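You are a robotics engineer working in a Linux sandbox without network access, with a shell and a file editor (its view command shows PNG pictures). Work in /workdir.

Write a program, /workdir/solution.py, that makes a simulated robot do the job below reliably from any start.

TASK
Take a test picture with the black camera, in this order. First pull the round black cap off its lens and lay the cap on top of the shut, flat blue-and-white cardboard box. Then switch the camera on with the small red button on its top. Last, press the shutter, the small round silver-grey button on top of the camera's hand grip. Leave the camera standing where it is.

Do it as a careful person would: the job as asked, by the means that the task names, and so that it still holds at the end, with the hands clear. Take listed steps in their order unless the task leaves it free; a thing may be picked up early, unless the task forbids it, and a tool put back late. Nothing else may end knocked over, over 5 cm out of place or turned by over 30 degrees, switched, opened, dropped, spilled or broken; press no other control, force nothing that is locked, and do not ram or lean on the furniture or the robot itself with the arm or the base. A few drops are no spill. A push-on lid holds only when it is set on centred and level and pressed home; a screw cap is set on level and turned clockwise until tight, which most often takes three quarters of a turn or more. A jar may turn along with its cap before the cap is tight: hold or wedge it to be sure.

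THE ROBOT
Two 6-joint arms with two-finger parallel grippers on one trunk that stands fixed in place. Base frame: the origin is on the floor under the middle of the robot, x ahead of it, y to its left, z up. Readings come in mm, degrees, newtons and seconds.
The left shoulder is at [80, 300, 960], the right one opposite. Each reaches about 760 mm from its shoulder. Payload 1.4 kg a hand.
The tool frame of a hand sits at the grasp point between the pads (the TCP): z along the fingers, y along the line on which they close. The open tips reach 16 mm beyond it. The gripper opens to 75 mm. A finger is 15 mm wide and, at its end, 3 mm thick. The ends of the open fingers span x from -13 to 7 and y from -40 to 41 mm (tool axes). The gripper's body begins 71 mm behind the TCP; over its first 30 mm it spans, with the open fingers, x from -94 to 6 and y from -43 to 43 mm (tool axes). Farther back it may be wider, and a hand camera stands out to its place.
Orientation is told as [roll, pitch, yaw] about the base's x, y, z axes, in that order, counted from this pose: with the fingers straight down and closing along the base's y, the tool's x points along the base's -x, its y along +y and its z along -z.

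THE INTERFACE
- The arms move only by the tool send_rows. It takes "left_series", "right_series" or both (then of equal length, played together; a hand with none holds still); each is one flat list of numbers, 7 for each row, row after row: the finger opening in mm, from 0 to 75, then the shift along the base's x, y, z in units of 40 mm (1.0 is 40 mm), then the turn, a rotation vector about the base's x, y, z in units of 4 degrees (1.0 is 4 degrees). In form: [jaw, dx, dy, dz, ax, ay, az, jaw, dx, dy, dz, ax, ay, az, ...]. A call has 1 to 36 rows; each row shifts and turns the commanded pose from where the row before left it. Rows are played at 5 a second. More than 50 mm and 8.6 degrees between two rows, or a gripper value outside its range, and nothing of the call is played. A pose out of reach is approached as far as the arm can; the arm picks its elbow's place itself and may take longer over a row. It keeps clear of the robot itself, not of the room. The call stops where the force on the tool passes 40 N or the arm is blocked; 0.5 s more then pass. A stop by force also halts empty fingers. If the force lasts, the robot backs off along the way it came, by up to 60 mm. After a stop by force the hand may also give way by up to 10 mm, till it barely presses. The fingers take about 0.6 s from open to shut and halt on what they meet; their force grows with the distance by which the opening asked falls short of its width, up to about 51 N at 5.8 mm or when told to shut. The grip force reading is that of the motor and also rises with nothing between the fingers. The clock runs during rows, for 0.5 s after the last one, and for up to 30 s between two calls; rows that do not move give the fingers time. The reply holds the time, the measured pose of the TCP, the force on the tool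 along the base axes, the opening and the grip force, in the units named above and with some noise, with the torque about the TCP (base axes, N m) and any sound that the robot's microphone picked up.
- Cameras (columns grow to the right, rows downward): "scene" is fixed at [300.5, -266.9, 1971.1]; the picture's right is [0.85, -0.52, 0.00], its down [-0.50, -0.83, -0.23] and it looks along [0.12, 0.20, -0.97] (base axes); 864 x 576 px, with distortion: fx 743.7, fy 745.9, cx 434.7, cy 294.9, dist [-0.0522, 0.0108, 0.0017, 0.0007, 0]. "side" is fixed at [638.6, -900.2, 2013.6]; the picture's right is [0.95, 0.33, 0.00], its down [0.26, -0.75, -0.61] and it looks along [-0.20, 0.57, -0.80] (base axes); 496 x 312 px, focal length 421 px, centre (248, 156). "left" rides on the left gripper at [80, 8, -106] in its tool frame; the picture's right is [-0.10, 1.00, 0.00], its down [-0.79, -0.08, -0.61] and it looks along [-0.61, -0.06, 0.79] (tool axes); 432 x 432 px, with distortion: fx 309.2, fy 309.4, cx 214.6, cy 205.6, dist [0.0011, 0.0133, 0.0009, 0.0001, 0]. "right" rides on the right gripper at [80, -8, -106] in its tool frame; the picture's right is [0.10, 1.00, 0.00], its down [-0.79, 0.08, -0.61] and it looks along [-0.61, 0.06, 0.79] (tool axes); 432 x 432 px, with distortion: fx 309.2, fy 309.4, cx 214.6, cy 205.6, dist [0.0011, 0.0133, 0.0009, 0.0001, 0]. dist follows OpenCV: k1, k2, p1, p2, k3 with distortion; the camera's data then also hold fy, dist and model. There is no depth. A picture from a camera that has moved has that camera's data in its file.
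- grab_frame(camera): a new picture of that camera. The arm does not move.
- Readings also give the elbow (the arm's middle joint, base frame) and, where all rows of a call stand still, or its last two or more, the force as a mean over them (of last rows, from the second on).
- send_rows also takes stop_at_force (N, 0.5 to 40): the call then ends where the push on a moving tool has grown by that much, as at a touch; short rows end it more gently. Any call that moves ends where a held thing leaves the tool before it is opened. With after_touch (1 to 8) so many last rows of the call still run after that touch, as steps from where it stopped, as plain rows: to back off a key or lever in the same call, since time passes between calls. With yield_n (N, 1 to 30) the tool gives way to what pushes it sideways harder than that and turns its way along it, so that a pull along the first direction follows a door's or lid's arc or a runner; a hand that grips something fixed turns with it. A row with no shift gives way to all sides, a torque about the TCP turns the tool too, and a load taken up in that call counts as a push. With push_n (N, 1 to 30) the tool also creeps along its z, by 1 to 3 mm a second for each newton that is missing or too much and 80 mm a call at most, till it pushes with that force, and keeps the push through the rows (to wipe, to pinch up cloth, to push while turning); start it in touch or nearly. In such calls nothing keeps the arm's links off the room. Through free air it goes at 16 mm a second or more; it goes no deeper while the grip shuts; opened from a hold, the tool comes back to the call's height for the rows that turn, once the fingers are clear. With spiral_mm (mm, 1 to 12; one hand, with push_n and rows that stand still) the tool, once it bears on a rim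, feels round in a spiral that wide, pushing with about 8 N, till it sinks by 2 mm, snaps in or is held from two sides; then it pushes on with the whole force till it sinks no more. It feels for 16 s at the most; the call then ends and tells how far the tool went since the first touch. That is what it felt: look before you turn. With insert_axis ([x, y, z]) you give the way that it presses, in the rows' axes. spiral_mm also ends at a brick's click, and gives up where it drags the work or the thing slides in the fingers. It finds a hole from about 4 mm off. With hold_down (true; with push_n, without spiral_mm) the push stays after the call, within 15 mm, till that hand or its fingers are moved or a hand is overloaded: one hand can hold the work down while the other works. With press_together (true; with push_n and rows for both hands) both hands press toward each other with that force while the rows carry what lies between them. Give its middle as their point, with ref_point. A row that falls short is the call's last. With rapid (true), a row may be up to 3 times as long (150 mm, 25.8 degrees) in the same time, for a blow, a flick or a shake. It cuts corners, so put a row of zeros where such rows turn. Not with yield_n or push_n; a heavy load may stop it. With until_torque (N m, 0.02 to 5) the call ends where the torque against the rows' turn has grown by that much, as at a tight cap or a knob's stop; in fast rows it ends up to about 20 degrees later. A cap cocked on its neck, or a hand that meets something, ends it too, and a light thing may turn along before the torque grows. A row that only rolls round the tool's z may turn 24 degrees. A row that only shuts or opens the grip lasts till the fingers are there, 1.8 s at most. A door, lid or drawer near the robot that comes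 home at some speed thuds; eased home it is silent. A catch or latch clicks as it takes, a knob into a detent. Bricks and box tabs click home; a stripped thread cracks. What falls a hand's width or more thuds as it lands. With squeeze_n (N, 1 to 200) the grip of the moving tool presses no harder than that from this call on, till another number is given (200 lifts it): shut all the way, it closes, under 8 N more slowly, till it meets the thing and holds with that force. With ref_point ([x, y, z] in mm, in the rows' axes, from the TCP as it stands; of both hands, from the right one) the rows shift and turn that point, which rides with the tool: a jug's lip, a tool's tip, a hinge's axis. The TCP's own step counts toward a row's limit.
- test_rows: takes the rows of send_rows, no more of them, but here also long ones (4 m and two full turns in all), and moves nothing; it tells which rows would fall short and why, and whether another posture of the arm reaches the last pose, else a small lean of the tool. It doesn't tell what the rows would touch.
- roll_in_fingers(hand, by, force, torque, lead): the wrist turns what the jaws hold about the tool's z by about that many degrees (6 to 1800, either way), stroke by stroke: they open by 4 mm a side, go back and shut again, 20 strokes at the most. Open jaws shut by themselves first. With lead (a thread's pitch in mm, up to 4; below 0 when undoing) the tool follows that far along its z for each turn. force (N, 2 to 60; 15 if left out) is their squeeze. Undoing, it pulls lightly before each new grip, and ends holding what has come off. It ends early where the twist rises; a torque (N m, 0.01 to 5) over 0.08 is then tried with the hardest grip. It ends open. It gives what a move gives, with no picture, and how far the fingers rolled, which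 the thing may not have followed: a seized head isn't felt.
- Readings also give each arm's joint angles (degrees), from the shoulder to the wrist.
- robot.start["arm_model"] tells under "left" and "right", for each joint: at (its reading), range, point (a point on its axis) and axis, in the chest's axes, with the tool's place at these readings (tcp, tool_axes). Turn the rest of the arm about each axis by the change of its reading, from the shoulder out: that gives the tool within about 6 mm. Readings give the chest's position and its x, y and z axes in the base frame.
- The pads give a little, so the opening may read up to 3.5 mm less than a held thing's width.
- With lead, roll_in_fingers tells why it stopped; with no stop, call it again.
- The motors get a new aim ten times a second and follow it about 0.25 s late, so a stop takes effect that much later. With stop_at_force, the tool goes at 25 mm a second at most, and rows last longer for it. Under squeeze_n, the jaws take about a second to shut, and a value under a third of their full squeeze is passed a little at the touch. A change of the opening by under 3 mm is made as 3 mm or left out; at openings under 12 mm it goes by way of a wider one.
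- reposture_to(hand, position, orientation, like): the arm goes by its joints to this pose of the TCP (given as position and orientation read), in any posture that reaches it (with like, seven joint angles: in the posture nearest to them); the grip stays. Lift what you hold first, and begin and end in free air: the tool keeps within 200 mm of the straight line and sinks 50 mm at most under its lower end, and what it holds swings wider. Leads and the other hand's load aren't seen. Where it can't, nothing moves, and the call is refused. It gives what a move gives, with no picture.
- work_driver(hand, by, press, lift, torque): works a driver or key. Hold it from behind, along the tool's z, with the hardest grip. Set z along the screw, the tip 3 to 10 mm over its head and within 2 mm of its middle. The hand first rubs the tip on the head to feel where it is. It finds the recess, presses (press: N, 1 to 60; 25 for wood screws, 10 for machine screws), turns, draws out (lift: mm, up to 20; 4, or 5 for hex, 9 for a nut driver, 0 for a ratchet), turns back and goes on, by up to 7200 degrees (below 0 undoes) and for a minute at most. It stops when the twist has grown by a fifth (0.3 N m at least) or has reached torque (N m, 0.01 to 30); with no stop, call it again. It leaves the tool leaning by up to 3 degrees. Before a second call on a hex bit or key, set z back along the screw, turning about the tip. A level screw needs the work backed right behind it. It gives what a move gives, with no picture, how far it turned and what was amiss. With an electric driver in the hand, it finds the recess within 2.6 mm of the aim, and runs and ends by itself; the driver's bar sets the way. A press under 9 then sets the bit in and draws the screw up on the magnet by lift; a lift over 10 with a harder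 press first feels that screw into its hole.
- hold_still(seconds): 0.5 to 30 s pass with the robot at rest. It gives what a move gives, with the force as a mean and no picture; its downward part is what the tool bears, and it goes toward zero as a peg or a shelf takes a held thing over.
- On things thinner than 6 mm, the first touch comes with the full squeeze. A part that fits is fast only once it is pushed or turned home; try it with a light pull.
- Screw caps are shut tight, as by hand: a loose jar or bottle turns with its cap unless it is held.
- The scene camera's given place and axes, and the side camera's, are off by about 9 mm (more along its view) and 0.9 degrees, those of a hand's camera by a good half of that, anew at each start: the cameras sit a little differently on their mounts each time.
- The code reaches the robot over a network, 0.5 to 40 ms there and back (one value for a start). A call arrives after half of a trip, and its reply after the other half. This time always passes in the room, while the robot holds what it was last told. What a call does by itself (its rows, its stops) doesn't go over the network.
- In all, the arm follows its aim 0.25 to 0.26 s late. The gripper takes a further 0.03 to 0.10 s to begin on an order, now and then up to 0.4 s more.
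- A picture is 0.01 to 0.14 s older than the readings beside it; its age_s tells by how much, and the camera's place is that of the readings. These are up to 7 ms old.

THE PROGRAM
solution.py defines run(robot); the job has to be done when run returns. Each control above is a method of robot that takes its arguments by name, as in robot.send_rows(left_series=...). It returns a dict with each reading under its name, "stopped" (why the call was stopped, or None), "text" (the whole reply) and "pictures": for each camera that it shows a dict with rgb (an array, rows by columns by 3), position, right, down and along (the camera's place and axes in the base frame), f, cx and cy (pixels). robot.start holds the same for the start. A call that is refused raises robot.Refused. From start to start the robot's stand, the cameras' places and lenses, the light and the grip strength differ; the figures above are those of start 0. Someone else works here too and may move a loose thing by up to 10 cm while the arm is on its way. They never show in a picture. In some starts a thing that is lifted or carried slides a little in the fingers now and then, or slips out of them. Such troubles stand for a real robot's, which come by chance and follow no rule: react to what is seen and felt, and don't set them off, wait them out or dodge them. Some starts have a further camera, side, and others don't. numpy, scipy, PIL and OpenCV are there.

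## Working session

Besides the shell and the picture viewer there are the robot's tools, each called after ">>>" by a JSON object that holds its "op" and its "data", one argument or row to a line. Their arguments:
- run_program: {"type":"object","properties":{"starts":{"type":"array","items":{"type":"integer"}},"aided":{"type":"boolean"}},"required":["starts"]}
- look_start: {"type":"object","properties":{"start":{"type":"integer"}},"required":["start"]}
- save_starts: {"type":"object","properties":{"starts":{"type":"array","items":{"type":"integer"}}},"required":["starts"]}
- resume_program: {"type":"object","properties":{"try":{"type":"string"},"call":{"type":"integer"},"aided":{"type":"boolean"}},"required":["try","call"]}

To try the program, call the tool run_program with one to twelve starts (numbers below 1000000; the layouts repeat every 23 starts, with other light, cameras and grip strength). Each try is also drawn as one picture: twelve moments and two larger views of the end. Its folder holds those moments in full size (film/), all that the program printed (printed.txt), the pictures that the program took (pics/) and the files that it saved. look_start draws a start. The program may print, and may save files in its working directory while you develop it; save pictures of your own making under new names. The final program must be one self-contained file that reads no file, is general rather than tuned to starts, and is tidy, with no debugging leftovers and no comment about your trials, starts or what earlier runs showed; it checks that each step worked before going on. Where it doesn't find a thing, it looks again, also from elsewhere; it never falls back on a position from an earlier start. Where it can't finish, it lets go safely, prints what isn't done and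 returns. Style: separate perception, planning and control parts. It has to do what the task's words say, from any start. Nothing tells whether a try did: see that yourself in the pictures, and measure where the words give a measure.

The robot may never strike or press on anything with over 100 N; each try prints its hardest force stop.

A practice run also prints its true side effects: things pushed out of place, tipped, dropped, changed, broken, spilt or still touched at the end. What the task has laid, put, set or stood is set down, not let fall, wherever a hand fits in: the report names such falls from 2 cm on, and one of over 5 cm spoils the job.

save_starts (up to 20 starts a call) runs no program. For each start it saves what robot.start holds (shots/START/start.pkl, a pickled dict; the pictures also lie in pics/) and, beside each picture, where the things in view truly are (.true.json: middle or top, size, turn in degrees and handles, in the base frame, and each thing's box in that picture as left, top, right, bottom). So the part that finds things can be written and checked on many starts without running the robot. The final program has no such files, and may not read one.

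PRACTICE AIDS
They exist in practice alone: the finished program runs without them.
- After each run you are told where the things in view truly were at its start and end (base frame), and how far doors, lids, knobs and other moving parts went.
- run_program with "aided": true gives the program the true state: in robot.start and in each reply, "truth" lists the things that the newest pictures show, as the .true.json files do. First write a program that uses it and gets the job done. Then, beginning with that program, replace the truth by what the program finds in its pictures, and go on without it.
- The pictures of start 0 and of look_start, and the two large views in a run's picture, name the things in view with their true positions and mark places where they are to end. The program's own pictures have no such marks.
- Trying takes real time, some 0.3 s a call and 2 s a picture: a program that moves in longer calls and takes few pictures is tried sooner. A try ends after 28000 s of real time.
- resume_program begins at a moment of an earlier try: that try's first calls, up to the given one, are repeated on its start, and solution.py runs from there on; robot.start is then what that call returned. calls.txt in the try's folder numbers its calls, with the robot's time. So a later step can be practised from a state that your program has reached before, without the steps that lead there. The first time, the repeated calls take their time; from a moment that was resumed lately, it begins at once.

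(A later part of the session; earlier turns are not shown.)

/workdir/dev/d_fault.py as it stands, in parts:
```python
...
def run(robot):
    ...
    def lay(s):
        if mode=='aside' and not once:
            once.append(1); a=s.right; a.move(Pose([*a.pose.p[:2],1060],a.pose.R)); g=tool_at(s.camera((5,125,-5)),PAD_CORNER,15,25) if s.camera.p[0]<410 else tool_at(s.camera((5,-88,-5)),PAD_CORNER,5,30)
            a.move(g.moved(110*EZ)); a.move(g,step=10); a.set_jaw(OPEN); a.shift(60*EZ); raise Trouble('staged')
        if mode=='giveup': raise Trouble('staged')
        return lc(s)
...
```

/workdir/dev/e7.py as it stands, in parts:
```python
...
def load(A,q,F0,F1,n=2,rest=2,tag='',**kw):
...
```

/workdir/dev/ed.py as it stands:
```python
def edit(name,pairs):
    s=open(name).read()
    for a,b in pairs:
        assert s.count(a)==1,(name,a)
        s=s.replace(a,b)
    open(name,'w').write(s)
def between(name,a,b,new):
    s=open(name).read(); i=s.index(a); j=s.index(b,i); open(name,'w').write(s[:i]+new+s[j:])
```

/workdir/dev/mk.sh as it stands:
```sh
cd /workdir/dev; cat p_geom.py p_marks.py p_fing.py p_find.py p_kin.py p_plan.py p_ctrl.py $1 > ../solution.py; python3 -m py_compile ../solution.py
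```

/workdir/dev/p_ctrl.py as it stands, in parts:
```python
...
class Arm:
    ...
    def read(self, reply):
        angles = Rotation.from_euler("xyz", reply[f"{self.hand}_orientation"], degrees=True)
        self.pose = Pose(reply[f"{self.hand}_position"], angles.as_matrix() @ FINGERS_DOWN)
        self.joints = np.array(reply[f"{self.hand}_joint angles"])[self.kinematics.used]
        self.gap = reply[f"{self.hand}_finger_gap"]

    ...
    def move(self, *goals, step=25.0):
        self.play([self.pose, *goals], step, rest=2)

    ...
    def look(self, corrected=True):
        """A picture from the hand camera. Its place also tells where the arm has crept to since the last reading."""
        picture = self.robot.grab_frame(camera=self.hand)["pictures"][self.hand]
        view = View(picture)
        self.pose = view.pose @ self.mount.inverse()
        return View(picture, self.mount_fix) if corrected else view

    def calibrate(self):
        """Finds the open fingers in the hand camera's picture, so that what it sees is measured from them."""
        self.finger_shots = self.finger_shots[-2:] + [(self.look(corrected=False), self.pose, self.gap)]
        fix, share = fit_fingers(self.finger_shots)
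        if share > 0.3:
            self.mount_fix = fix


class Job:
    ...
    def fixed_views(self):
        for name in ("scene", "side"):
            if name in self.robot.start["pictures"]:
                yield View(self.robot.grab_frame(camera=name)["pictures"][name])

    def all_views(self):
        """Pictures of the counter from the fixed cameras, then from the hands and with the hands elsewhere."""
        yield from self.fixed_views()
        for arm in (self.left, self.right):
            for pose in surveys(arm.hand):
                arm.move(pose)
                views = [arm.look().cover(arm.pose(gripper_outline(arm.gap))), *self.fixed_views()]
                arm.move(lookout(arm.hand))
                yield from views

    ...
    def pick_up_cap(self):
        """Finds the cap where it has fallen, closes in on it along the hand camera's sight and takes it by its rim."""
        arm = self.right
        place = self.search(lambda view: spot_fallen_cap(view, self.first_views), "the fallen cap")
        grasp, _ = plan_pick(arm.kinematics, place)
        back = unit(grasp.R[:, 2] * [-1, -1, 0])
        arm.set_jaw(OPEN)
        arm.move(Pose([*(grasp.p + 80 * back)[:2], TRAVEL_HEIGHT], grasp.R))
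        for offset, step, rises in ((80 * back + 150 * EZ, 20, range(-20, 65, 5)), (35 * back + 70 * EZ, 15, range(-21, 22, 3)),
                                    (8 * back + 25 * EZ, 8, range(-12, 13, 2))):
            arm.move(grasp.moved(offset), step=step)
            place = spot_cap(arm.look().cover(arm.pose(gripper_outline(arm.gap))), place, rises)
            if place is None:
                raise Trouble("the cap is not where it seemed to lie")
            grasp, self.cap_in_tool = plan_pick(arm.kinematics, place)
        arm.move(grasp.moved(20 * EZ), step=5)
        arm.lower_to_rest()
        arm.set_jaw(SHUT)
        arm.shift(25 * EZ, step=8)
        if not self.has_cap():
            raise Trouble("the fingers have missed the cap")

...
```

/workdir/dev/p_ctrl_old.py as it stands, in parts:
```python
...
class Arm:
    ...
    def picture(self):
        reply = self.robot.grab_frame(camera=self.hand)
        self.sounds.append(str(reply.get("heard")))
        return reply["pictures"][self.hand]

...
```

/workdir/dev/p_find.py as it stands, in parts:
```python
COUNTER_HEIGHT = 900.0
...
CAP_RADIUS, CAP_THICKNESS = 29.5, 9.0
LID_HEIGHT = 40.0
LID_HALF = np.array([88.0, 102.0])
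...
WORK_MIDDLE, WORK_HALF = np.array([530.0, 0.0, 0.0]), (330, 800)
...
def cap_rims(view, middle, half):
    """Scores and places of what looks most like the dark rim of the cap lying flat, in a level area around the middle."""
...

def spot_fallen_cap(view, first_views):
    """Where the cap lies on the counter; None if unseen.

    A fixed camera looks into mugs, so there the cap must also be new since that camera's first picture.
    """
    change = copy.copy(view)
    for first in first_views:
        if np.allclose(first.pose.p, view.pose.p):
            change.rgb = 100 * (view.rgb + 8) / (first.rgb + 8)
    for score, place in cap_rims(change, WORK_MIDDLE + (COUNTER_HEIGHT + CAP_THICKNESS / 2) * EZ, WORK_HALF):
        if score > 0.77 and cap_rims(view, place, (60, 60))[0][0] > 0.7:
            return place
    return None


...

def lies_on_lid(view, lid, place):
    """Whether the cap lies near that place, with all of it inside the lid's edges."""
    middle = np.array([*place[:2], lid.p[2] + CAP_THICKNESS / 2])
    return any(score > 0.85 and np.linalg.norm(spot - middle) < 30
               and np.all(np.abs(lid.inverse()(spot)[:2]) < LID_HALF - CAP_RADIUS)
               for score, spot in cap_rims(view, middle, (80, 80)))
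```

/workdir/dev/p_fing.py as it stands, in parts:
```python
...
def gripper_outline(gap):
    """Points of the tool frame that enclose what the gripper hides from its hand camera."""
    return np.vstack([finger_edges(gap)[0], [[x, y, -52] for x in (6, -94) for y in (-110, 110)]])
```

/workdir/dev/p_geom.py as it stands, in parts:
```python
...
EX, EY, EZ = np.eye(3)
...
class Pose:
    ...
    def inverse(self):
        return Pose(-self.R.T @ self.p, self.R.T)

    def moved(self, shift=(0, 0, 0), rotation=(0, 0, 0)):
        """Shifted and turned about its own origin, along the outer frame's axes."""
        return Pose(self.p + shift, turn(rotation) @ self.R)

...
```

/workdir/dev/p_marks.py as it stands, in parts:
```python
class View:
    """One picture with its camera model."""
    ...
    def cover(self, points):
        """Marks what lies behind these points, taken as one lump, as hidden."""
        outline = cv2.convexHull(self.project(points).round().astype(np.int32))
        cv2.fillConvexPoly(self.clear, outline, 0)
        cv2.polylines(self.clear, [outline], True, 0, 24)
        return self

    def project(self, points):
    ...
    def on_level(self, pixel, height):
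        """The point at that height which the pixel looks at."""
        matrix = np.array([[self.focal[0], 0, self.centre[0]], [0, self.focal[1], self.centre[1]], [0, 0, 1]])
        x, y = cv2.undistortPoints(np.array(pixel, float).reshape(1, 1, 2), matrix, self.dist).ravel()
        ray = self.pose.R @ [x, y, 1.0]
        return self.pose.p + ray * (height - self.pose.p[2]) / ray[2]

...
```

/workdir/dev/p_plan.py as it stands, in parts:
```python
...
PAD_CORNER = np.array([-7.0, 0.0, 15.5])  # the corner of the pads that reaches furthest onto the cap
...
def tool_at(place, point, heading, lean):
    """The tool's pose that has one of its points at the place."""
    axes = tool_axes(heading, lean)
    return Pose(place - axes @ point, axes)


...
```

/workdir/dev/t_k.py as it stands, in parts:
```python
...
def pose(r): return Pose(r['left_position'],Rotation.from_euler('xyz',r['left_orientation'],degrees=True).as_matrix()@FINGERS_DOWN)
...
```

>>> {"op": "run_program", "data": {
  "starts": [5,3,7],
  "aided": true
}}

```text
start 5: the program ran to its end; ended at 169 s after 130 calls; force stops 0; side effects: none; picture: runs/026_start5/film.png
truly, at the start (base frame, mm): lens focus ring middle [457.0, -12.0, 937.0], turned to 0.0 degrees (shut 0.0, open 90.0); camera box middle [544.0, -414.0, 918.0], turned -104.0 degrees; camera power button middle [497.0, 42.0, 973.0], slid to -0.0 (shut 0.0, open 2.0); shutter button middle [474.0, 42.0, 973.0], slid to -0.0 (shut 0.0, open 2.0); rinse button middle [377.0, -296.0, 754.0], slid to -0.0 (shut 0.0, open 2.0); start button middle [377.0, -339.0, 756.0], slid to -0.0 (shut 0.0, open 2.0); washer power button middle [377.0, -376.0, 768.0], slid to -0.0 (shut 0.0, open 2.0); soak button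 middle [377.0, -259.0, 754.0], slid to -0.0 (shut 0.0, open 2.0); hot button middle [377.0, -222.0, 754.0], slid to -0.0 (shut 0.0, open 2.0); program dial middle [369.0, -461.0, 771.0], turned to 0.0 degrees (shut 0.0, open 324.0); latte mug middle [471.0, -207.0, 964.0], turned 166.0 degrees; camera box lid middle [544.0, -414.0, 939.0], turned to -0.0 degrees (shut 0.0, open 150.0); tea mug middle [541.0, -152.0, 954.0], turned 167.0 degrees; soap drawer middle [442.0, -46.0, 791.0], slid to 0.0 (shut 0.0, open 190.0); lens cap middle [435.0, -12.0, 937.0], turned -90.0 degrees; mode dial middle [512.0, -54.0, 978.0], turned to 0.0 degrees (shut 0.0, open 200.0)
truly, at the end (base frame, mm): lens focus ring middle [457.0, -12.0, 937.0], turned to 0.0 degrees (shut 0.0, open 90.0); camera box middle [544.0, -414.0, 918.0], turned -104.0 degrees; camera power button middle [497.0, 42.0, 973.0], slid to -0.0 (shut 0.0, open 2.0); shutter button middle [474.0, 42.0, 973.0], slid to -0.0 (shut 0.0, open 2.0); latte mug middle [471.0, -207.0, 964.0], turned 166.0 degrees; lens cap middle [462.0, -91.0, 905.0], turned -91.0 degrees; tea mug middle [541.0, -152.0, 954.0], turned 167.0 degrees; mode dial middle [512.0, -54.0, 978.0], turned to 0.0 degrees (shut 0.0, open 200.0); camera battery middle [524.0, 39.0, 962.0], turned -90.0 degrees; camera box lid middle [544.0, -414.0, 939.0], turned to -0.0 degrees (shut 0.0, open 150.0); camera middle [501.0, -10.0, 948.0], turned -90.0 degrees; soak button middle [377.0, -259.0, 754.0], slid to -0.0 (shut 0.0, open 2.0); rinse button middle [377.0, -296.0, 754.0], slid to -0.0 (shut 0.0, open 2.0); soap drawer middle [442.0, -46.0, 791.0], slid to 0.0 (shut 0.0, open 190.0); left heat dial middle [712.0, -246.0, 1192.0],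 turned to 0.0 degrees (shut 0.0, open 300.0); program dial middle [369.0, -461.0, 771.0], turned to 0.0 degrees (shut 0.0, open 324.0)
truly, parts that move: lens focus ring turns from 0 (shut) to 90 (open) degrees: 0 at the start, 0 to 0 on the way, 0 at the end; camera power button slides from 0 (shut) to 2 (open) mm: -0 at the start, -0 to -0 on the way, -0 at the end; shutter button slides from 0 (shut) to 2 (open) mm: -0 at the start, -0 to -0 on the way, -0 at the end; rinse button slides from 0 (shut) to 2 (open) mm: -0 at the start, -0 to -0 on the way, -0 at the end; start button slides from 0 (shut) to 2 (open) mm: -0 at the start, -0 to -0 on the way, -0 at the end; washer power button slides from 0 (shut) to 2 (open) mm: -0 at the start, -0 to -0 on the way, -0 at the end; soak button slides from 0 (shut) to 2 (open) mm: -0 at the start, -0 to -0 on the way, -0 at the end; hot button slides from 0 (shut) to 2 (open) mm: -0 at the start, -0 to -0 on the way, -0 at the end
MODE aside
Trying again: staged.
Trying again: the cap is not where it seemed to lie.
Trying again: the cap is not where it seemed to lie.
Trying again: the cap is not where it seemed to lie.
Giving up: the cap is not where it seemed to lie. Not done: laying the cap on the box; switching the camera on; pressing the shutter.

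start 3: the program ran to its end; ended at 91 s after 81 calls; force stops 0; side effects: none; picture: runs/026_start3/film.png
truly, at the start (base frame, mm): lens focus ring middle [407.0, 38.0, 937.0], turned to 0.0 degrees (shut 0.0, open 90.0); camera box middle [494.0, -364.0, 918.0], turned -104.0 degrees; camera power button middle [447.0, 92.0, 973.0], slid to -0.0 (shut 0.0, open 2.0); shutter button middle [424.0, 92.0, 973.0], slid to -0.0 (shut 0.0, open 2.0); washer power button middle [327.0, -326.0, 768.0], slid to -0.0 (shut 0.0, open 2.0); start button middle [327.0, -289.0, 756.0], slid to -0.0 (shut 0.0, open 2.0); rinse button middle [327.0, -246.0, 754.0], slid to -0.0 (shut 0.0, open 2.0); program dial middle [319.0, -411.0, 771.0], turned to 0.0 degrees (shut 0.0, open 324.0); soak button middle [327.0, -209.0, 754.0], slid to -0.0 (shut 0.0, open 2.0); hot button middle [327.0, -172.0, 754.0], slid to -0.0 (shut 0.0, open 2.0); latte mug middle [421.0, -157.0, 964.0], turned 166.0 degrees; camera box lid middle [494.0, -364.0, 939.0], turned to -0.0 degrees (shut 0.0, open 150.0); lens cap middle [385.0, 38.0, 937.0], turned -90.0 degrees; camera battery middle [474.0, 89.0, 962.0], turned -90.0 degrees; tea mug middle [491.0, -102.0, 954.0], turned 167.0 degrees; camera middle [451.0, 40.0, 948.0], turned -90.0 degrees
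truly, at the end (base frame, mm): lens focus ring middle [407.0, 38.0, 937.0], turned to 0.0 degrees (shut 0.0, open 90.0); camera box middle [494.0, -364.0, 918.0], turned -104.0 degrees; camera power button middle [447.0, 92.0, 973.0], slid to -0.0 (shut 0.0, open 2.0); shutter button middle [424.0, 92.0, 973.0], slid to -0.0 (shut 0.0, open 2.0); latte mug middle [421.0, -157.0, 964.0], turned 166.0 degrees; lens cap middle [400.0, 158.0, 905.0], turned -137.0 degrees; camera battery middle [474.0, 89.0, 962.0], turned -90.0 degrees; camera box lid middle [494.0, -364.0, 939.0], turned to -0.0 degrees (shut 0.0, open 150.0); tea mug middle [491.0, -102.0, 954.0], turned 167.0 degrees; camera middle [451.0, 40.0, 948.0], turned -90.0 degrees; mode dial middle [462.0, -4.0, 978.0], turned to 0.0 degrees (shut 0.0, open 200.0); fryer timer dial middle [656.0, -304.0, 1192.0], turned to 0.0 degrees (shut 0.0, open 300.0); left heat dial middle [662.0, -196.0, 1192.0], turned to 0.0 degrees (shut 0.0, open 300.0); tumbler middle [620.0, 110.0, 946.0], turned -90.0 degrees; left fryer drawer middle [678.0, -241.0, 992.0], slid to 0.0 (shut 0.0, open 200.0); program dial middle [319.0, -411.0, 771.0], turned to 0.0 degrees (shut 0.0, open 324.0)
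truly, parts that move: lens focus ring turns from 0 (shut) to 90 (open) degrees: 0 at the start, 0 to 0 on the way, 0 at the end; camera power button slides from 0 (shut) to 2 (open) mm: -0 at the start, -0 to -0 on the way, -0 at the end; shutter button slides from 0 (shut) to 2 (open) mm: -0 at the start, -0 to -0 on the way, -0 at the end; washer power button slides from 0 (shut) to 2 (open) mm: -0 at the start, -0 to -0 on the way, -0 at the end; start button slides from 0 (shut) to 2 (open) mm: -0 at the start, -0 to -0 on the way, -0 at the end; rinse button slides from 0 (shut) to 2 (open) mm: -0 at the start, -0 to -0 on the way, -0 at the end; program dial turns from 0 (shut) to 324 (open) degrees: 0 at the start, 0 to 0 on the way, 0 at the end; soak button slides from 0 (shut) to 2 (open) mm: -0 at the start, -0 to -0 on the way, -0 at the end
MODE aside
Trying again: staged.
Trying again: the cap is out of reach.
Trying again: the cap is out of reach.
Trying again: the cap is out of reach.
Giving up: the cap is out of reach. Not done: laying the cap on the box; switching the camera on; pressing the shutter.

start 7: the program ran to its end; ended at 155 s after 114 calls; force stops 0; side effects: none; picture: runs/026_start7/film.png
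truly, at the start (base frame, mm): lens focus ring middle [457.0, -62.0, 937.0], turned to 0.0 degrees (shut 0.0, open 90.0); camera box middle [544.0, -464.0, 918.0], turned -104.0 degrees; camera power button middle [497.0, -8.0, 973.0], slid to -0.0 (shut 0.0, open 2.0); shutter button middle [474.0, -8.0, 973.0], slid to -0.0 (shut 0.0, open 2.0); soak button middle [377.0, -309.0, 754.0], slid to -0.0 (shut 0.0, open 2.0); hot button middle [377.0, -272.0, 754.0], slid to -0.0 (shut 0.0, open 2.0); rinse button middle [377.0, -346.0, 754.0], slid to -0.0 (shut 0.0, open 2.0); start button middle [377.0, -389.0, 756.0], slid to -0.0 (shut 0.0, open 2.0); washer power button middle [377.0, -426.0, 768.0], slid to -0.0 (shut 0.0, open 2.0); latte mug middle [471.0, -257.0, 964.0], turned 166.0 degrees; program dial middle [369.0, -511.0, 771.0], turned to 0.0 degrees (shut 0.0, open 324.0); soap drawer middle [442.0, -96.0, 791.0], slid to 0.0 (shut 0.0, open 190.0); tea mug middle [541.0, -202.0, 954.0], turned 167.0 degrees; lens cap middle [435.0, -62.0, 937.0], turned -90.0 degrees; camera box lid middle [544.0, -464.0, 939.0], turned to -0.0 degrees (shut 0.0, open 150.0); mode dial middle [512.0, -104.0, 978.0], turned to 0.0 degrees (shut 0.0, open 200.0)
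truly, at the end (base frame, mm): lens focus ring middle [457.0, -62.0, 937.0], turned to 0.0 degrees (shut 0.0, open 90.0); camera box middle [544.0, -464.0, 918.0], turned -104.0 degrees; camera power button middle [497.0, -8.0, 973.0], slid to -0.0 (shut 0.0, open 2.0); shutter button middle [474.0, -8.0, 973.0], slid to -0.0 (shut 0.0, open 2.0); latte mug middle [471.0, -257.0, 964.0], turned 166.0 degrees; lens cap middle [446.0, -152.0, 905.0], turned -121.0 degrees; mode dial middle [512.0, -104.0, 978.0], turned to 0.0 degrees (shut 0.0, open 200.0); tea mug middle [541.0, -202.0, 954.0], turned 167.0 degrees; camera middle [501.0, -60.0, 948.0], turned -90.0 degrees; camera battery middle [525.0, -11.0, 962.0], turned -90.0 degrees; camera box lid middle [544.0, -464.0, 939.0], turned to -0.0 degrees (shut 0.0, open 150.0); soap drawer middle [442.0, -96.0, 791.0], slid to 0.0 (shut 0.0, open 190.0); left heat dial middle [712.0, -296.0, 1192.0], turned to 0.0 degrees (shut 0.0, open 300.0); program dial middle [369.0, -511.0, 771.0], turned to 0.0 degrees (shut 0.0, open 324.0); left fryer drawer middle [728.0, -341.0, 992.0], slid to 0.0 (shut 0.0, open 200.0); fryer timer dial middle [706.0, -404.0, 1192.0], turned to 0.0 degrees (shut 0.0, open 300.0)
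truly, parts that move: lens focus ring turns from 0 (shut) to 90 (open) degrees: 0 at the start, 0 to 0.1 on the way, 0 at the end; camera power button slides from 0 (shut) to 2 (open) mm: -0 at the start, -0 to -0 on the way, -0 at the end; shutter button slides from 0 (shut) to 2 (open) mm: -0 at the start, -0 to -0 on the way, -0 at the end; soak button slides from 0 (shut) to 2 (open) mm: -0 at the start, -0 to -0 on the way, -0 at the end; hot button slides from 0 (shut) to 2 (open) mm: -0 at the start, -0 to -0 on the way, -0 at the end; rinse button slides from 0 (shut) to 2 (open) mm: -0 at the start, -0 to -0 on the way, -0 at the end; start button slides from 0 (shut) to 2 (open) mm: -0 at the start, -0 to -0 on the way, -0 at the end; washer power button slides from 0 (shut) to 2 (open) mm: -0 at the start, -0 to -0 on the way, -0 at the end
MODE aside
Trying again: staged.
Trying again: the cap is not where it seemed to lie.
Trying again: the cap is not where it seemed to lie.
Trying again: the cap is not where it seemed to lie.
Giving up: the cap is not where it seemed to lie. Not done: laying the cap on the box; switching the camera on; pressing the shutter.
```

```bash
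cd /workdir/dev; for r in 026_start5 026_start7; do grep -n "spot_cap\|spot_fallen\|pic right pick_up\|r pick_up_cap t" ../runs/$r/notes.txt | grep -v "cap None" | head -12 | sed 's/[(),]//g; s/  */ /g' | cut -c1-120; done; cat > t_cap7.py <<'E'
import pickle,sys,glob
src=''.join(open(f).read() for f in 'p_geom.py p_marks.py p_fing.py p_find.py'.split()); exec(src)
np.set_printoptions(precision=0,suppress=True)
ims=[]
for run,cap in (('026_start5',(462,-91,905.)),('026_start7',(446,-152,905.))):
    A=pickle.load(open(f'../runs/{run}/log.pkl','rb'))
    for r in [r for r in A if 'pick_up' in r['tag'] and r['cam']=='right'][:3]:
        v=View(r['pictures']['right']); px=v.project(np.array(cap))
        print(run,r['n'],px,[(k,round(float(cap_rims(v,v.on_level(px,905+k),(90,90))[0][0]),2)) for k in range(-30,31,6)])
        ims.append(255*np.clip(v.rgb/255,0,1)[::-1,::-1]**.6)
cv2.imwrite('z.png',np.vstack([np.hstack(ims[:3]),np.hstack(ims[3:])])[:,:,::-1].astype(np.uint8))
E
python3 t_cap7.py
```

```text
139: spot_fallen_cap [480.5 -90. 904.5]
141:83 r pick_up_cap t 95.0 at [ 395.4 -95.1 1087. ] F [-3.5 -3.3 -3.1] gap 74.9 q [ 35. 17. 61. 77. 107. 32.] 
142:84 r pick_up_cap t 96.3 at [ 399.8 -89.3 1064.4] F [3.1 2.5 1.9] gap 74.9 q [ 36. 17. 67. 72. 107. 32.] 
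143:85 pic right pick_up_cap ['box' [544.0 -414.0 918.0] -104.0 0 'cap' [462.0 -91.0 905.0] -91.0 0 'camera' [501.0 -10.
144: spot_cap [ 462.8 -109.1 894.5]
145:86 r pick_up_cap t 98.7 at [ 424.2 -108.1 976.8] F [2.5 2.7 0.9] gap 74.9 q [ 31. 15. 90. 49. 105. 28.] 
146:87 pic right pick_up_cap ['box' [544.0 -414.0 918.0] -104.0 0 'cap' [462.0 -91.0 905.0] -91.0 0 'camera' [501.0 -10.
147: spot_cap [ 465.8 -104.6 894.5]
148:88 r pick_up_cap t 101.2 at [ 455.5 -104.5 939.7] F [-0.4 0.6 2.1] gap 74.9 q [ 29. 21. 91. 40. 104. 26.] 
149:89 pic right pick_up_cap ['box' [544.0 -414.0 918.0] -104.0 0 'cap' [462.0 -91.0 905.0] -91.0 0 'camera' [501.0 -10.
156: spot_fallen_cap [480.5 -90. 904.5]
158:96 r pick_up_cap t 115.1 at [ 396.8 -93.3 1088.7] F [-2.9 -2.7 -4. ] gap 74.9 q [ 35. 18. 60. 78. 107. 32.] 
101: spot_fallen_cap [ 452. -142.5 904.5]
103:65 r pick_up_cap t 80.6 at [ 366.8 -145.1 1089.4] F [-2. -2.2 -2.9] gap 74.8 q [ 31. 4. 76. 73. 105. 28.] 
104:66 r pick_up_cap t 82.0 at [ 370.8 -142.8 1063.6] F [3.2 2. 3.3] gap 74.8 q [ 31. 4. 83. 68. 105. 28.] 
105:67 pic right pick_up_cap ['box' [544.0 -464.0 918.0] -104.0 0 'cap' [446.0 -152.0 905.0] -121.0 0 'camera' [501.0 -6
106: spot_cap [ 445.2 -135.4 934.5]
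107:68 r pick_up_cap t 83.8 at [ 406.8 -134.7 1024.2] F [-1.8 0.3 1.5] gap 74.8 q [ 29. 8. 88. 56. 104. 25.] 
108:69 pic right pick_up_cap ['box' [544.0 -464.0 918.0] -104.0 0 'cap' [446.0 -152.0 905.0] -121.0 0 'camera' [501.0 -6
109: spot_cap [ 448.6 -138.1 925.5]
110:70 r pick_up_cap t 86.7 at [ 437.9 -137.5 964.5] F [-0.4 0.5 2.3] gap 74.8 q [ 26. 14. 94. 44. 103. 23.] 
111:71 pic right pick_up_cap ['box' [544.0 -464.0 918.0] -104.0 0 'cap' [446.0 -152.0 905.0] -121.0 0 'camera' [501.0 -6
118: spot_fallen_cap [ 452. -142.5 904.5]
120:78 r pick_up_cap t 100.1 at [ 369.8 -146.5 1088.2] F [-2.3 -2.5 -3.7] gap 74.8 q [ 30. 4. 76. 73. 104. 27.] 
026_start5 85 [216.  52.] [(-30, 0.55), (-24, 0.5), (-18, 0.72), (-12, 0.82), (-6, 0.82), (0, 0.76), (6, 0.67), (12, 0.58), (18, 0.48), (24, 0.47), (30, 0.53)]
026_start5 87 [241. 120.] [(-30, 0.51), (-24, 0.49), (-18, 0.64), (-12, 0.77), (-6, 0.76), (0, 0.67), (6, 0.51), (12, 0.51), (18, 0.53), (24, 0.52), (30, 0.52)]
026_start5 89 [242. 141.] [(-30, 0.51), (-24, 0.51), (-18, 0.52), (-12, 0.76), (-6, 0.72), (0, 0.54), (6, 0.49), (12, 0.48), (18, 0.45), (24, 0.45), (30, 0.5)]
026_start7 67 [208.  66.] [(-30, 0.49), (-24, 0.45), (-18, 0.48), (-12, 0.64), (-6, 0.76), (0, 0.8), (6, 0.78), (12, 0.73), (18, 0.66), (24, 0.77), (30, 0.88)]
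026_start7 69 [193.  59.] [(-30, 0.45), (-24, 0.43), (-18, 0.42), (-12, 0.51), (-6, 0.73), (0, 0.8), (6, 0.78), (12, 0.71), (18, 0.69), (24, 0.87), (30, 0.83)]
026_start7 71 [192. 100.] [(-30, 0.46), (-24, 0.45), (-18, 0.48), (-12, 0.48), (-6, 0.51), (0, 0.66), (6, 0.77), (12, 0.67), (18, 0.74), (24, 0.74), (30, 0.66)]
```

View /workdir/dev/z.png

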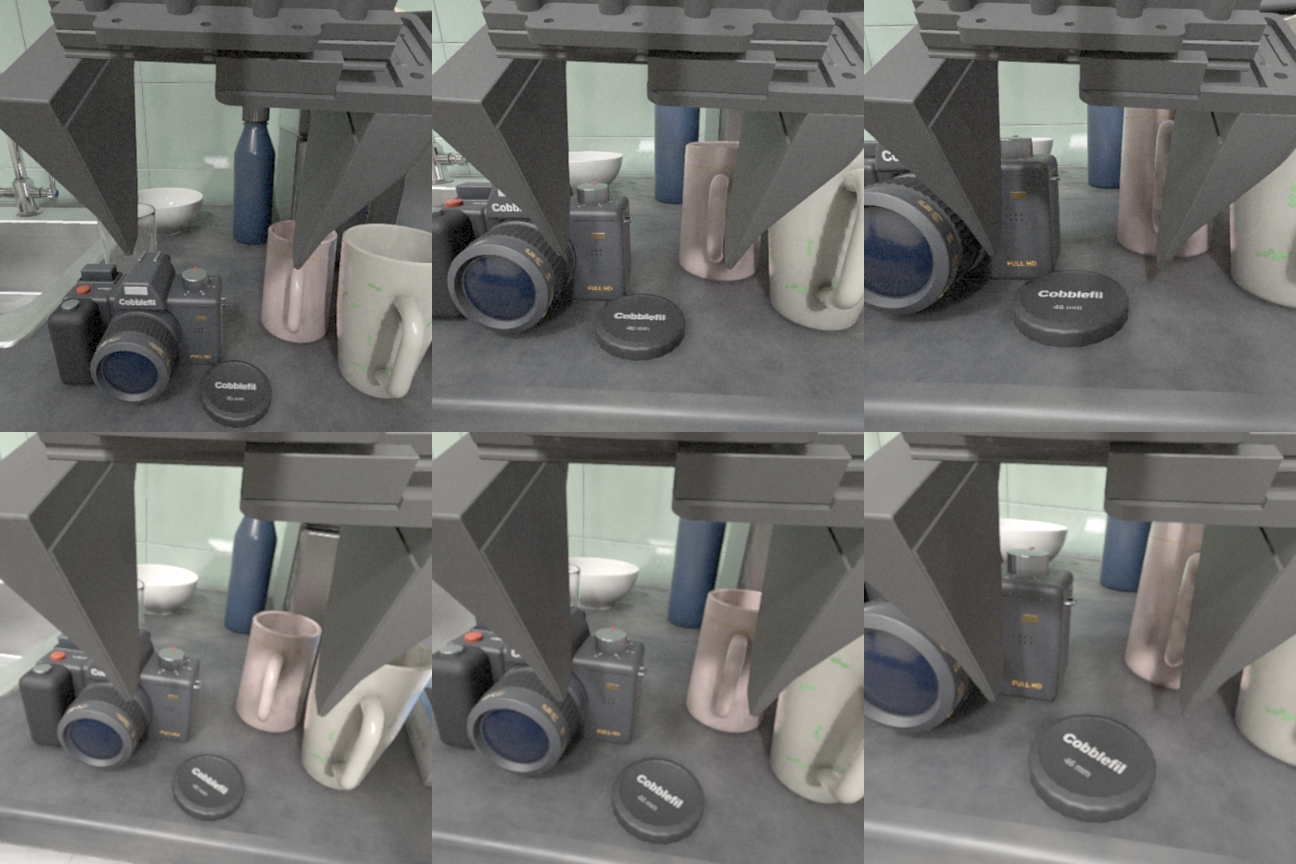

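```bash
cd /workdir/dev; python3 - <<'E'
from ed import *
between('p_find.py',"def spot_fallen_cap(","def lies_on_lid(",
'''def spot_fallen_cap(view, first_views, lid):
    """Where the cap lies, on the counter or on the box; None if unseen.

    A fixed camera looks into mugs, so there the cap must also be new since that camera's first picture.
    """
    change = copy.copy(view)
    for first in first_views:
        if np.allclose(first.pose.p, view.pose.p):
            change.rgb = 100 * (view.rgb + 8) / (first.rgb + 8)
    for score, place in cap_rims(change, WORK_MIDDLE + (COUNTER_HEIGHT + CAP_THICKNESS / 2) * EZ, WORK_HALF):
        higher = view.on_level(view.project(place), place[2] + LID_HEIGHT)
        place = higher if within_lid(lid, higher, 0) else place
        if score > 0.77 and cap_rims(view, place, (60, 60))[0][0] > 0.7:
            return place
    return None


def spot_cap(view, near, leeway):
    """The middle of the cap that lies flat near that place, its height told by its size; None if unseen."""
    pixel = view.project(near)
    found = [cap_rims(view, view.on_level(pixel, near[2] + rise), (90, 90))[0] for rise in np.linspace(-leeway, leeway, 11)]
    score, place = max(found, key=lambda item: item[0])
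    return place if score > 0.65 else None


def within_lid(lid, place, margin):
    return np.all(np.abs(lid.inverse()(place)[:2]) < LID_HALF - margin)


''')
s=open('p_find.py').read(); i=s.index("    return any(score > 0.85")
open('p_find.py','w').write(s[:i]+'''    return any(score > 0.85 and np.linalg.norm(spot - middle) < 30 and within_lid(lid, spot, CAP_RADIUS)
               for score, spot in cap_rims(view, middle, (80, 80)))
''')
edit('p_ctrl.py',[("spot_fallen_cap(view, self.first_views)","spot_fallen_cap(view, self.first_views, self.lid)"),
("""        for offset, step, rises in ((80 * back + 150 * EZ, 20, range(-20, 65, 5)), (35 * back + 70 * EZ, 15, range(-21, 22, 3)),
                                    (8 * back + 25 * EZ, 8, range(-12, 13, 2))):
            arm.move(grasp.moved(offset), step=step)
            place = spot_cap(arm.look().cover(arm.pose(gripper_outline(arm.gap))), place, rises)
""","""        for short, height, leeway in ((80, 150, 18), (35, 70, 10), (8, 25, 6)):
            arm.move(grasp.moved(short * back + height * EZ), step=leeway + 3)
            place = spot_cap(arm.look_past_fingers(), place, leeway)
"""),
("views = [arm.look().cover(arm.pose(gripper_outline(arm.gap))), *self.fixed_views()]","views = [arm.look_past_fingers(), *self.fixed_views()]"),
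("    def calibrate(self):","""    def look_past_fingers(self):
        return self.look().cover(self.pose(gripper_outline(self.gap)))

    def calibrate(self):""")])
edit('d_fault.py',[("g=tool_at(s.camera((5,125,-5)),PAD_CORNER,15,25) if s.camera.p[0]<410 else","g=tool_at(s.lid((-30,-20,35)),PAD_CORNER,0,30) if s.camera.p[0]<410 else")])
E
sh mk.sh d_fault.py; echo built
```

```text
built
```

>>> {"op": "run_program", "data": {
  "starts": [5,3,7],
  "aided": true
}}

```text
start 5: the program ran to its end; ended at 158 s after 112 calls; force stops 0; side effects: none; picture: runs/027_start5/film.png
truly, at the start (base frame, mm): lens focus ring middle [457.0, -12.0, 937.0], turned to 0.0 degrees (shut 0.0, open 90.0); camera box middle [544.0, -414.0, 918.0], turned -104.0 degrees; camera power button middle [497.0, 42.0, 973.0], slid to -0.0 (shut 0.0, open 2.0); shutter button middle [474.0, 42.0, 973.0], slid to -0.0 (shut 0.0, open 2.0); rinse button middle [377.0, -296.0, 754.0], slid to -0.0 (shut 0.0, open 2.0); start button middle [377.0, -339.0, 756.0], slid to -0.0 (shut 0.0, open 2.0); washer power button middle [377.0, -376.0, 768.0], slid to -0.0 (shut 0.0, open 2.0); soak button middle [377.0, -259.0, 754.0], slid to -0.0 (shut 0.0, open 2.0); hot button middle [377.0, -222.0, 754.0], slid to -0.0 (shut 0.0, open 2.0); program dial middle [369.0, -461.0, 771.0], turned to 0.0 degrees (shut 0.0, open 324.0); latte mug middle [471.0, -207.0, 964.0], turned 166.0 degrees; camera box lid middle [544.0, -414.0, 939.0], turned to -0.0 degrees (shut 0.0, open 150.0); tea mug middle [541.0, -152.0, 954.0], turned 167.0 degrees; soap drawer middle [442.0, -46.0, 791.0], slid to 0.0 (shut 0.0, open 190.0); lens cap middle [435.0, -12.0, 937.0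], turned -90.0 degrees; mode dial middle [512.0, -54.0, 978.0], turned to 0.0 degrees (shut 0.0, open 200.0)
truly, at the end (base frame, mm): lens focus ring middle [457.0, -12.0, 937.0], turned to 0.0 degrees (shut 0.0, open 90.0); camera box middle [544.0, -414.0, 918.0], turned -104.0 degrees; camera power button middle [497.0, 42.0, 973.0], slid to -0.0 (shut 0.0, open 2.0); shutter button middle [474.0, 42.0, 973.0], slid to -0.0 (shut 0.0, open 2.0); latte mug middle [471.0, -207.0, 964.0], turned 166.0 degrees; lens cap middle [459.0, -88.0, 905.0], turned -88.0 degrees; tea mug middle [541.0, -152.0, 954.0], turned 167.0 degrees; mode dial middle [512.0, -54.0, 978.0], turned to 0.0 degrees (shut 0.0, open 200.0); camera battery middle [525.0, 39.0, 962.0], turned -90.0 degrees; camera box lid middle [544.0, -414.0, 939.0], turned to -0.0 degrees (shut 0.0, open 150.0); camera middle [501.0, -10.0, 948.0], turned -90.0 degrees; soak button middle [377.0, -259.0, 754.0], slid to -0.0 (shut 0.0, open 2.0); rinse button middle [377.0, -296.0, 754.0], slid to -0.0 (shut 0.0, open 2.0); soap drawer middle [442.0, -46.0, 791.0], slid to 0.0 (shut 0.0, open 190.0); left heat dial middle [712.0, -246.0, 1192.0], turned to 0.0 degrees (shut 0.0, open 300.0); program dial middle [369.0, -461.0, 771.0], turned to 0.0 degrees (shut 0.0, open 324.0)
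truly, parts that move: lens focus ring turns from 0 (shut) to 90 (open) degrees: 0 at the start, 0 to 0 on the way, 0 at the end; camera power button slides from 0 (shut) to 2 (open) mm: -0 at the start, -0 to -0 on the way, -0 at the end; shutter button slides from 0 (shut) to 2 (open) mm: -0 at the start, -0 to -0 on the way, -0 at the end; rinse button slides from 0 (shut) to 2 (open) mm: -0 at the start, -0 to -0 on the way, -0 at the end; start button slides from 0 (shut) to 2 (open) mm: -0 at the start, -0 to -0 on the way, -0 at the end; washer power button slides from 0 (shut) to 2 (open) mm: -0 at the start, -0 to -0 on the way, -0 at the end; soak button slides from 0 (shut) to 2 (open) mm: -0 at the start, -0 to -0 on the way, -0 at the end; hot button slides from 0 (shut) to 2 (open) mm: -0 at the start, -0 to -0 on the way, -0 at the end
MODE aside
Trying again: staged.
Trying again: the cap is not where it seemed to lie.
Trying again: the cap is not where it seemed to lie.
Trying again: the cap is not where it seemed to lie.
Giving up: the cap is not where it seemed to lie. Not done: laying the cap on the box; switching the camera on; pressing the shutter.

start 3: the program ran to its end; ended at 200 s after 153 calls; force stops 0; side effects: none; picture: runs/027_start3/film.png
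truly, at the start (base frame, mm): lens focus ring middle [407.0, 38.0, 937.0], turned to 0.0 degrees (shut 0.0, open 90.0); camera box middle [494.0, -364.0, 918.0], turned -104.0 degrees; camera power button middle [447.0, 92.0, 973.0], slid to -0.0 (shut 0.0, open 2.0); shutter button middle [424.0, 92.0, 973.0], slid to -0.0 (shut 0.0, open 2.0); washer power button middle [327.0, -326.0, 768.0], slid to -0.0 (shut 0.0, open 2.0); start button middle [327.0, -289.0, 756.0], slid to -0.0 (shut 0.0, open 2.0); rinse button middle [327.0, -246.0, 754.0], slid to -0.0 (shut 0.0, open 2.0); program dial middle [319.0, -411.0, 771.0], turned to 0.0 degrees (shut 0.0, open 324.0); soak button middle [327.0, -209.0, 754.0], slid to -0.0 (shut 0.0, open 2.0); hot button middle [327.0, -172.0, 754.0], slid to -0.0 (shut 0.0, open 2.0); latte mug middle [421.0, -157.0, 964.0], turned 166.0 degrees; camera box lid middle [494.0, -364.0, 939.0], turned to -0.0 degrees (shut 0.0, open 150.0); lens cap middle [385.0, 38.0, 937.0], turned -90.0 degrees; camera battery middle [474.0, 89.0, 962.0], turned -90.0 degrees; tea mug middle [491.0, -102.0, 954.0], turned 167.0 degrees; camera middle [451.0, 40.0, 948.0], turned -90.0 degrees
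truly, at the end (base frame, mm): lens focus ring middle [407.0, 38.0, 937.0], turned to 0.0 degrees (shut 0.0, open 90.0); camera box middle [495.0, -364.0, 918.0], turned -104.0 degrees; camera power button middle [447.0, 92.0, 973.0], slid to -0.0 (shut 0.0, open 2.0); shutter button middle [424.0, 92.0, 973.0], slid to -0.0 (shut 0.0, open 2.0); latte mug middle [421.0, -157.0, 964.0], turned 166.0 degrees; lens cap middle [469.0, -356.0, 944.0], turned -97.0 degrees; camera battery middle [475.0, 89.0, 962.0], turned -90.0 degrees; camera box lid middle [495.0, -364.0, 939.0], turned to -0.0 degrees (shut 0.0, open 150.0); tea mug middle [491.0, -102.0, 954.0], turned 167.0 degrees; camera middle [451.0, 40.0, 948.0], turned -90.0 degrees; mode dial middle [462.0, -4.0, 978.0], turned to 0.0 degrees (shut 0.0, open 200.0); fryer timer dial middle [656.0, -304.0, 1192.0], turned to 0.0 degrees (shut 0.0, open 300.0); left heat dial middle [662.0, -196.0, 1192.0], turned to 0.0 degrees (shut 0.0, open 300.0); program dial middle [319.0, -411.0, 771.0], turned to 0.0 degrees (shut 0.0, open 324.0); tumbler middle [620.0, 110.0, 946.0], turned -90.0 degrees; left fryer drawer middle [678.0, -241.0, 992.0], slid to 0.0 (shut 0.0, open 200.0)
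truly, parts that move: lens focus ring turns from 0 (shut) to 90 (open) degrees: 0 at the start, 0 to 0 on the way, 0 at the end; camera power button slides from 0 (shut) to 2 (open) mm: -0 at the start, -0 to 2 on the way, -0 at the end; shutter button slides from 0 (shut) to 2 (open) mm: -0 at the start, -0 to 2 on the way, -0 at the end; washer power button slides from 0 (shut) to 2 (open) mm: -0 at the start, -0 to -0 on the way, -0 at the end; start button slides from 0 (shut) to 2 (open) mm: -0 at the start, -0 to -0 on the way, -0 at the end; rinse button slides from 0 (shut) to 2 (open) mm: -0 at the start, -0 to -0 on the way, -0 at the end; program dial turns from 0 (shut) to 324 (open) degrees: 0 at the start, 0 to 0 on the way, 0 at the end; soak button slides from 0 (shut) to 2 (open) mm: -0 at the start, -0 to -0 on the way, -0 at the end
MODE aside
Trying again: staged.
Done: the cap lies on the box, and the power button and the shutter have each clicked.

start 7: the program ran to its end; ended at 188 s after 128 calls; force stops 0; side effects: none; picture: runs/027_start7/film.png
truly, at the start (base frame, mm): lens focus ring middle [457.0, -62.0, 937.0], turned to 0.0 degrees (shut 0.0, open 90.0); camera box middle [544.0, -464.0, 918.0], turned -104.0 degrees; camera power button middle [497.0, -8.0, 973.0], slid to -0.0 (shut 0.0, open 2.0); shutter button middle [474.0, -8.0, 973.0], slid to -0.0 (shut 0.0, open 2.0); soak button middle [377.0, -309.0, 754.0], slid to -0.0 (shut 0.0, open 2.0); hot button middle [377.0, -272.0, 754.0], slid to -0.0 (shut 0.0, open 2.0); rinse button middle [377.0, -346.0, 754.0], slid to -0.0 (shut 0.0, open 2.0); start button middle [377.0, -389.0, 756.0], slid to -0.0 (shut 0.0, open 2.0); washer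 power button middle [377.0, -426.0, 768.0], slid to -0.0 (shut 0.0, open 2.0); latte mug middle [471.0, -257.0, 964.0], turned 166.0 degrees; program dial middle [369.0, -511.0, 771.0], turned to 0.0 degrees (shut 0.0, open 324.0); soap drawer middle [442.0, -96.0, 791.0], slid to 0.0 (shut 0.0, open 190.0); tea mug middle [541.0, -202.0, 954.0], turned 167.0 degrees; lens cap middle [435.0, -62.0, 937.0], turned -90.0 degrees; camera box lid middle [544.0, -464.0, 939.0], turned to -0.0 degrees (shut 0.0, open 150.0); mode dial middle [512.0, -104.0, 978.0], turned to 0.0 degrees (shut 0.0, open 200.0)
truly, at the end (base frame, mm): lens focus ring middle [473.0, -62.0, 937.0], turned to 0.0 degrees (shut 0.0, open 90.0); camera box middle [544.0, -464.0, 918.0], turned -104.0 degrees; camera power button middle [508.0, -4.0, 973.0], slid to -0.0 (shut 0.0, open 2.0); shutter button middle [485.0, -6.0, 973.0], slid to -0.0 (shut 0.0, open 2.0); latte mug middle [471.0, -257.0, 964.0], turned 166.0 degrees; lens cap middle [418.0, -150.0, 905.0], turned -96.0 degrees; mode dial middle [531.0, -99.0, 978.0], turned to 0.0 degrees (shut 0.0, open 200.0); tea mug middle [556.0, -204.0, 954.0], turned 162.0 degrees; camera middle [516.0, -56.0, 948.0], turned -85.0 degrees; camera box lid middle [544.0, -464.0, 939.0], turned to -0.0 degrees (shut 0.0, open 150.0); camera battery middle [535.0, -5.0, 962.0], turned -85.0 degrees; soap drawer middle [442.0, -96.0, 791.0], slid to 0.0 (shut 0.0, open 190.0); left heat dial middle [712.0, -296.0, 1192.0], turned to 0.0 degrees (shut 0.0, open 300.0); program dial middle [369.0, -511.0, 771.0], turned to 0.0 degrees (shut 0.0, open 324.0); left fryer drawer middle [728.0, -341.0, 992.0], slid to 0.0 (shut 0.0, open 200.0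); fryer timer dial middle [706.0, -404.0, 1192.0], turned to 0.0 degrees (shut 0.0, open 300.0)
truly, parts that move: lens focus ring turns from 0 (shut) to 90 (open) degrees: 0 at the start, 0 to 0 on the way, 0 at the end; camera power button slides from 0 (shut) to 2 (open) mm: -0 at the start, -0 to -0 on the way, -0 at the end; shutter button slides from 0 (shut) to 2 (open) mm: -0 at the start, -0 to -0 on the way, -0 at the end; soak button slides from 0 (shut) to 2 (open) mm: -0 at the start, -0 to -0 on the way, -0 at the end; hot button slides from 0 (shut) to 2 (open) mm: -0 at the start, -0 to -0 on the way, -0 at the end; rinse button slides from 0 (shut) to 2 (open) mm: -0 at the start, -0 to -0 on the way, -0 at the end; start button slides from 0 (shut) to 2 (open) mm: -0 at the start, -0 to -0 on the way, -0 at the end; washer power button slides from 0 (shut) to 2 (open) mm: -0 at the start, -0 to -0 on the way, -0 at the end
MODE aside
Trying again: staged.
Trying again: the cap is not where it seemed to lie.
Trying again: the fingers have missed the cap.
Trying again: the fingers have missed the cap.
Giving up: the cap is not where it seemed to lie. Not done: laying the cap on the box; switching the camera on; pressing the shutter.
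```

```bash
cd /workdir/dev; for r in 027_start5 027_start7; do grep "spot_cap\|spot_fallen\|pic right pick_up\|r pick_up_cap" ../runs/$r/notes.txt | grep -v "fallen_cap None" | head -$([ $r = 027_start5 ] && echo 12 || echo 42) | sed "s/[(),]//g; s/  */ /g; s/\['box.*'cap'/cap/; s/'camera'.*//; s/ q \[.*//" | cut -c1-120; done; sed -i "s/026_start5',(462,-91,905.)/027_start5',(459,-88,905.)/; s/026_start7',(446,-152,905.)/027_start7',(446,-152,905.)/" t_cap7.py; python3 t_cap7.py
```

```text
 spot_fallen_cap [477.5 -87. 904.5]
62 r pick_up_cap/set_jaw t 79.7 at [ 331.4 -248.4 1092.5] F [1.1 0.9 2.1] gap 74.5
63 r pick_up_cap t 82.0 at [ 390.3 -88.7 1088.8] F [-3.9 -3.5 -4.2] gap 74.5
64 r pick_up_cap t 83.3 at [ 396.5 -84.8 1062.2] F [3.5 3.5 3. ] gap 74.5
65 pic right pick_up_cap/look_past_fingers cap [459.0 -88.0 905.0] -88.0 0 
 spot_cap [ 458.8 -109.3 897.3]
66 r pick_up_cap t 85.7 at [ 423.3 -109.7 982.2] F [3.3 1.6 0.7] gap 74.5
67 pic right pick_up_cap/look_past_fingers cap [459.0 -88.0 905.0] -88.0 0 
 spot_cap [ 463.3 -101.5 893.3]
68 r pick_up_cap t 88.2 at [ 450.7 -101.2 938.6] F [-0.3 1. 2.1] gap 74.5
69 pic right pick_up_cap/look_past_fingers cap [459.0 -88.0 905.0] -88.0 0 
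 spot_cap None
 spot_fallen_cap [ 450.5 -139.5 904.5]
58 r pick_up_cap/set_jaw t 74.8 at [ 330.5 -248.6 1093.2] F [1.1 1.1 2.8] gap 74.5
59 r pick_up_cap t 76.7 at [ 365.8 -145.7 1087.6] F [-3.1 -2.1 -3.9] gap 74.5
60 r pick_up_cap t 78.0 at [ 369.2 -137.8 1068.8] F [2.2 1.7 2.3] gap 74.5
61 pic right pick_up_cap/look_past_fingers cap [445.0 -149.0 905.0] -125.0 0 
 spot_cap [ 483.6 -129. 900.9]
62 r pick_up_cap t 80.8 at [ 444.1 -127.5 985.4] F [-2.6 -1.4 0.4] gap 74.5
63 pic right pick_up_cap/look_past_fingers cap [445.0 -149.0 905.0] -125.0 0 
 spot_cap [ 471. -138. 902.9]
64 r pick_up_cap t 83.0 at [ 461.7 -136.8 943.8] F [-0.5 0.9 1.8] gap 74.5
65 pic right pick_up_cap/look_past_fingers cap [445.0 -149.0 905.0] -125.0 0 
 spot_cap None
 spot_fallen_cap [ 450.5 -139.5 904.5]
71 r pick_up_cap/set_jaw t 94.5 at [ 330.6 -248.4 1093. ] F [0.9 1.1 2.5] gap 74.5
72 r pick_up_cap t 96.4 at [ 366.9 -142.1 1090.5] F [-3.3 -2.6 -3.7] gap 74.5
73 r pick_up_cap t 97.7 at [ 369.9 -138.4 1062.9] F [3.6 1.9 1.7] gap 74.5
74 pic right pick_up_cap/look_past_fingers cap [445.0 -149.0 905.0] -125.0 0 
 spot_cap [ 485.2 -130.5 900.9]
75 r pick_up_cap t 100.5 at [ 442.9 -131.8 986. ] F [-4.9 -2.3 -2.5] gap 74.5
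76 pic right pick_up_cap/look_past_fingers cap [445.0 -149.0 905.0] -125.0 0 
 spot_cap [ 471. -136.5 902.9]
77 r pick_up_cap t 102.7 at [ 463.7 -133.6 946.9] F [-1.2 0.1 1.5] gap 74.5
78 pic right pick_up_cap/look_past_fingers cap [445.0 -149.0 905.0] -125.0 0 
 spot_cap [ 465.1 -138.1 906.5]
79 r pick_up_cap t 104.1 at [ 462. -136.4 940.3] F [-0.8 1.2 2.4] gap 74.5
80 r pick_up_cap/lower_to_rest/nudge t 105.4 at [ 461.6 -136.9 938.5] F [-4.9 -1.6 2.8] gap 74.5
81 r pick_up_cap/lower_to_rest/nudge t 106.7 at [ 461.1 -136.8 936. ] F [-5.1 0.3 3.5] gap 74.5
82 r pick_up_cap/lower_to_rest/nudge t 108.0 at [ 461.9 -136.8 934.5] F [-4.9 -1. 5.1] gap 74.5
83 r pick_up_cap/lower_to_rest/nudge t 109.4 at [ 461.7 -136.9 933.2] F [-7.1 -1.8 6.6] gap 74.5
84 r pick_up_cap/lower_to_rest/nudge t 110.7 at [ 464.4 -136.3 932.7] F [-7.7 -2.2 6.3] gap 74.5
85 r pick_up_cap/lower_to_rest/nudge t 112.0 at [ 465.3 -135.9 932. ] F [-6.4 -1.7 10.2] gap 74.4
86 r pick_up_cap/lower_to_rest/nudge t 113.3 at [ 468.3 -134.9 928.3] F [-4.1 -1.4 9.4] gap 74.5
87 r pick_up_cap/lower_to_rest/nudge t 114.7 at [ 469.3 -134.3 927.4] F [-6.6 -0.4 11.6] gap 74.4
88 r pick_up_cap/lower_to_rest/nudge t 116.0 at [ 469.3 -134.3 926.4] F [-8.6 -4.2 12.1] gap 74.4
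89 r pick_up_cap/lower_to_rest/nudge t 117.3 at [ 469.4 -134.2 927.1] F [-4.9 -1.7 11.3] gap 74.4
90 r pick_up_cap/set_jaw t 122.6 at [ 472.6 -122.7 925.8] F [-2.5 0.5 10.4] gap 0.0
91 r pick_up_cap/shift t 124.3 at [ 466.2 -131.6 926.3] F [-4.1 -0.6 1. ] gap 0.0
 spot_fallen_cap [ 435.5 -135. 904.5]
97 r pick_up_cap/set_jaw t 136.1 at [ 333.2 -245.9 1093.8] F [0.8 0.6 2.3] gap 75.0
98 r pick_up_cap t 138.1 at [ 349. -138.9 1086.3] F [-2.7 -2.9 -2.6] gap 75.0
99 r pick_up_cap t 139.2 at [ 353. -134.3 1071.9] F [0.4 0.9 2.3] gap 75.0
100 pic right pick_up_cap/look_past_fingers cap [434.0 -146.0 905.0] -124.0 0 
027_start5 65 [215.  55.] [(-30, 0.57), (-24, 0.52), (-18, 0.64), (-12, 0.75), (-6, 0.78), (0, 0.76), (6, 0.68), (12, 0.57), (18, 0.48), (24, 0.45), (30, 0.52)]
027_start5 67 [248. 112.] [(-30, 0.51), (-24, 0.49), (-18, 0.57), (-12, 0.69), (-6, 0.66), (0, 0.56), (6, 0.48), (12, 0.5), (18, 0.51), (24, 0.53), (30, 0.52)]
027_start5 69 [241. 145.] [(-30, 0.5), (-24, 0.51), (-18, 0.51), (-12, 0.69), (-6, 0.67), (0, 0.52), (6, 0.51), (12, 0.49), (18, 0.5), (24, 0.5), (30, 0.45)]
027_start7 61 [201.  61.] [(-30, 0.43), (-24, 0.46), (-18, 0.55), (-12, 0.72), (-6, 0.8), (0, 0.82), (6, 0.79), (12, 0.72), (18, 0.64), (24, 0.78), (30, 0.87)]
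027_start7 63 [177.  58.] [(-30, 0.37), (-24, 0.41), (-18, 0.42), (-12, 0.4), (-6, 0.63), (0, 0.83), (6, 0.81), (12, 0.67), (18, 0.73), (24, 0.62), (30, 0.49)]
027_start7 65 [189. 100.] [(-30, 0.45), (-24, 0.39), (-18, 0.39), (-12, 0.45), (-6, 0.46), (0, 0.59), (6, 0.83), (12, 0.63), (18, 0.83), (24, 0.51), (30, 0.52)]
```

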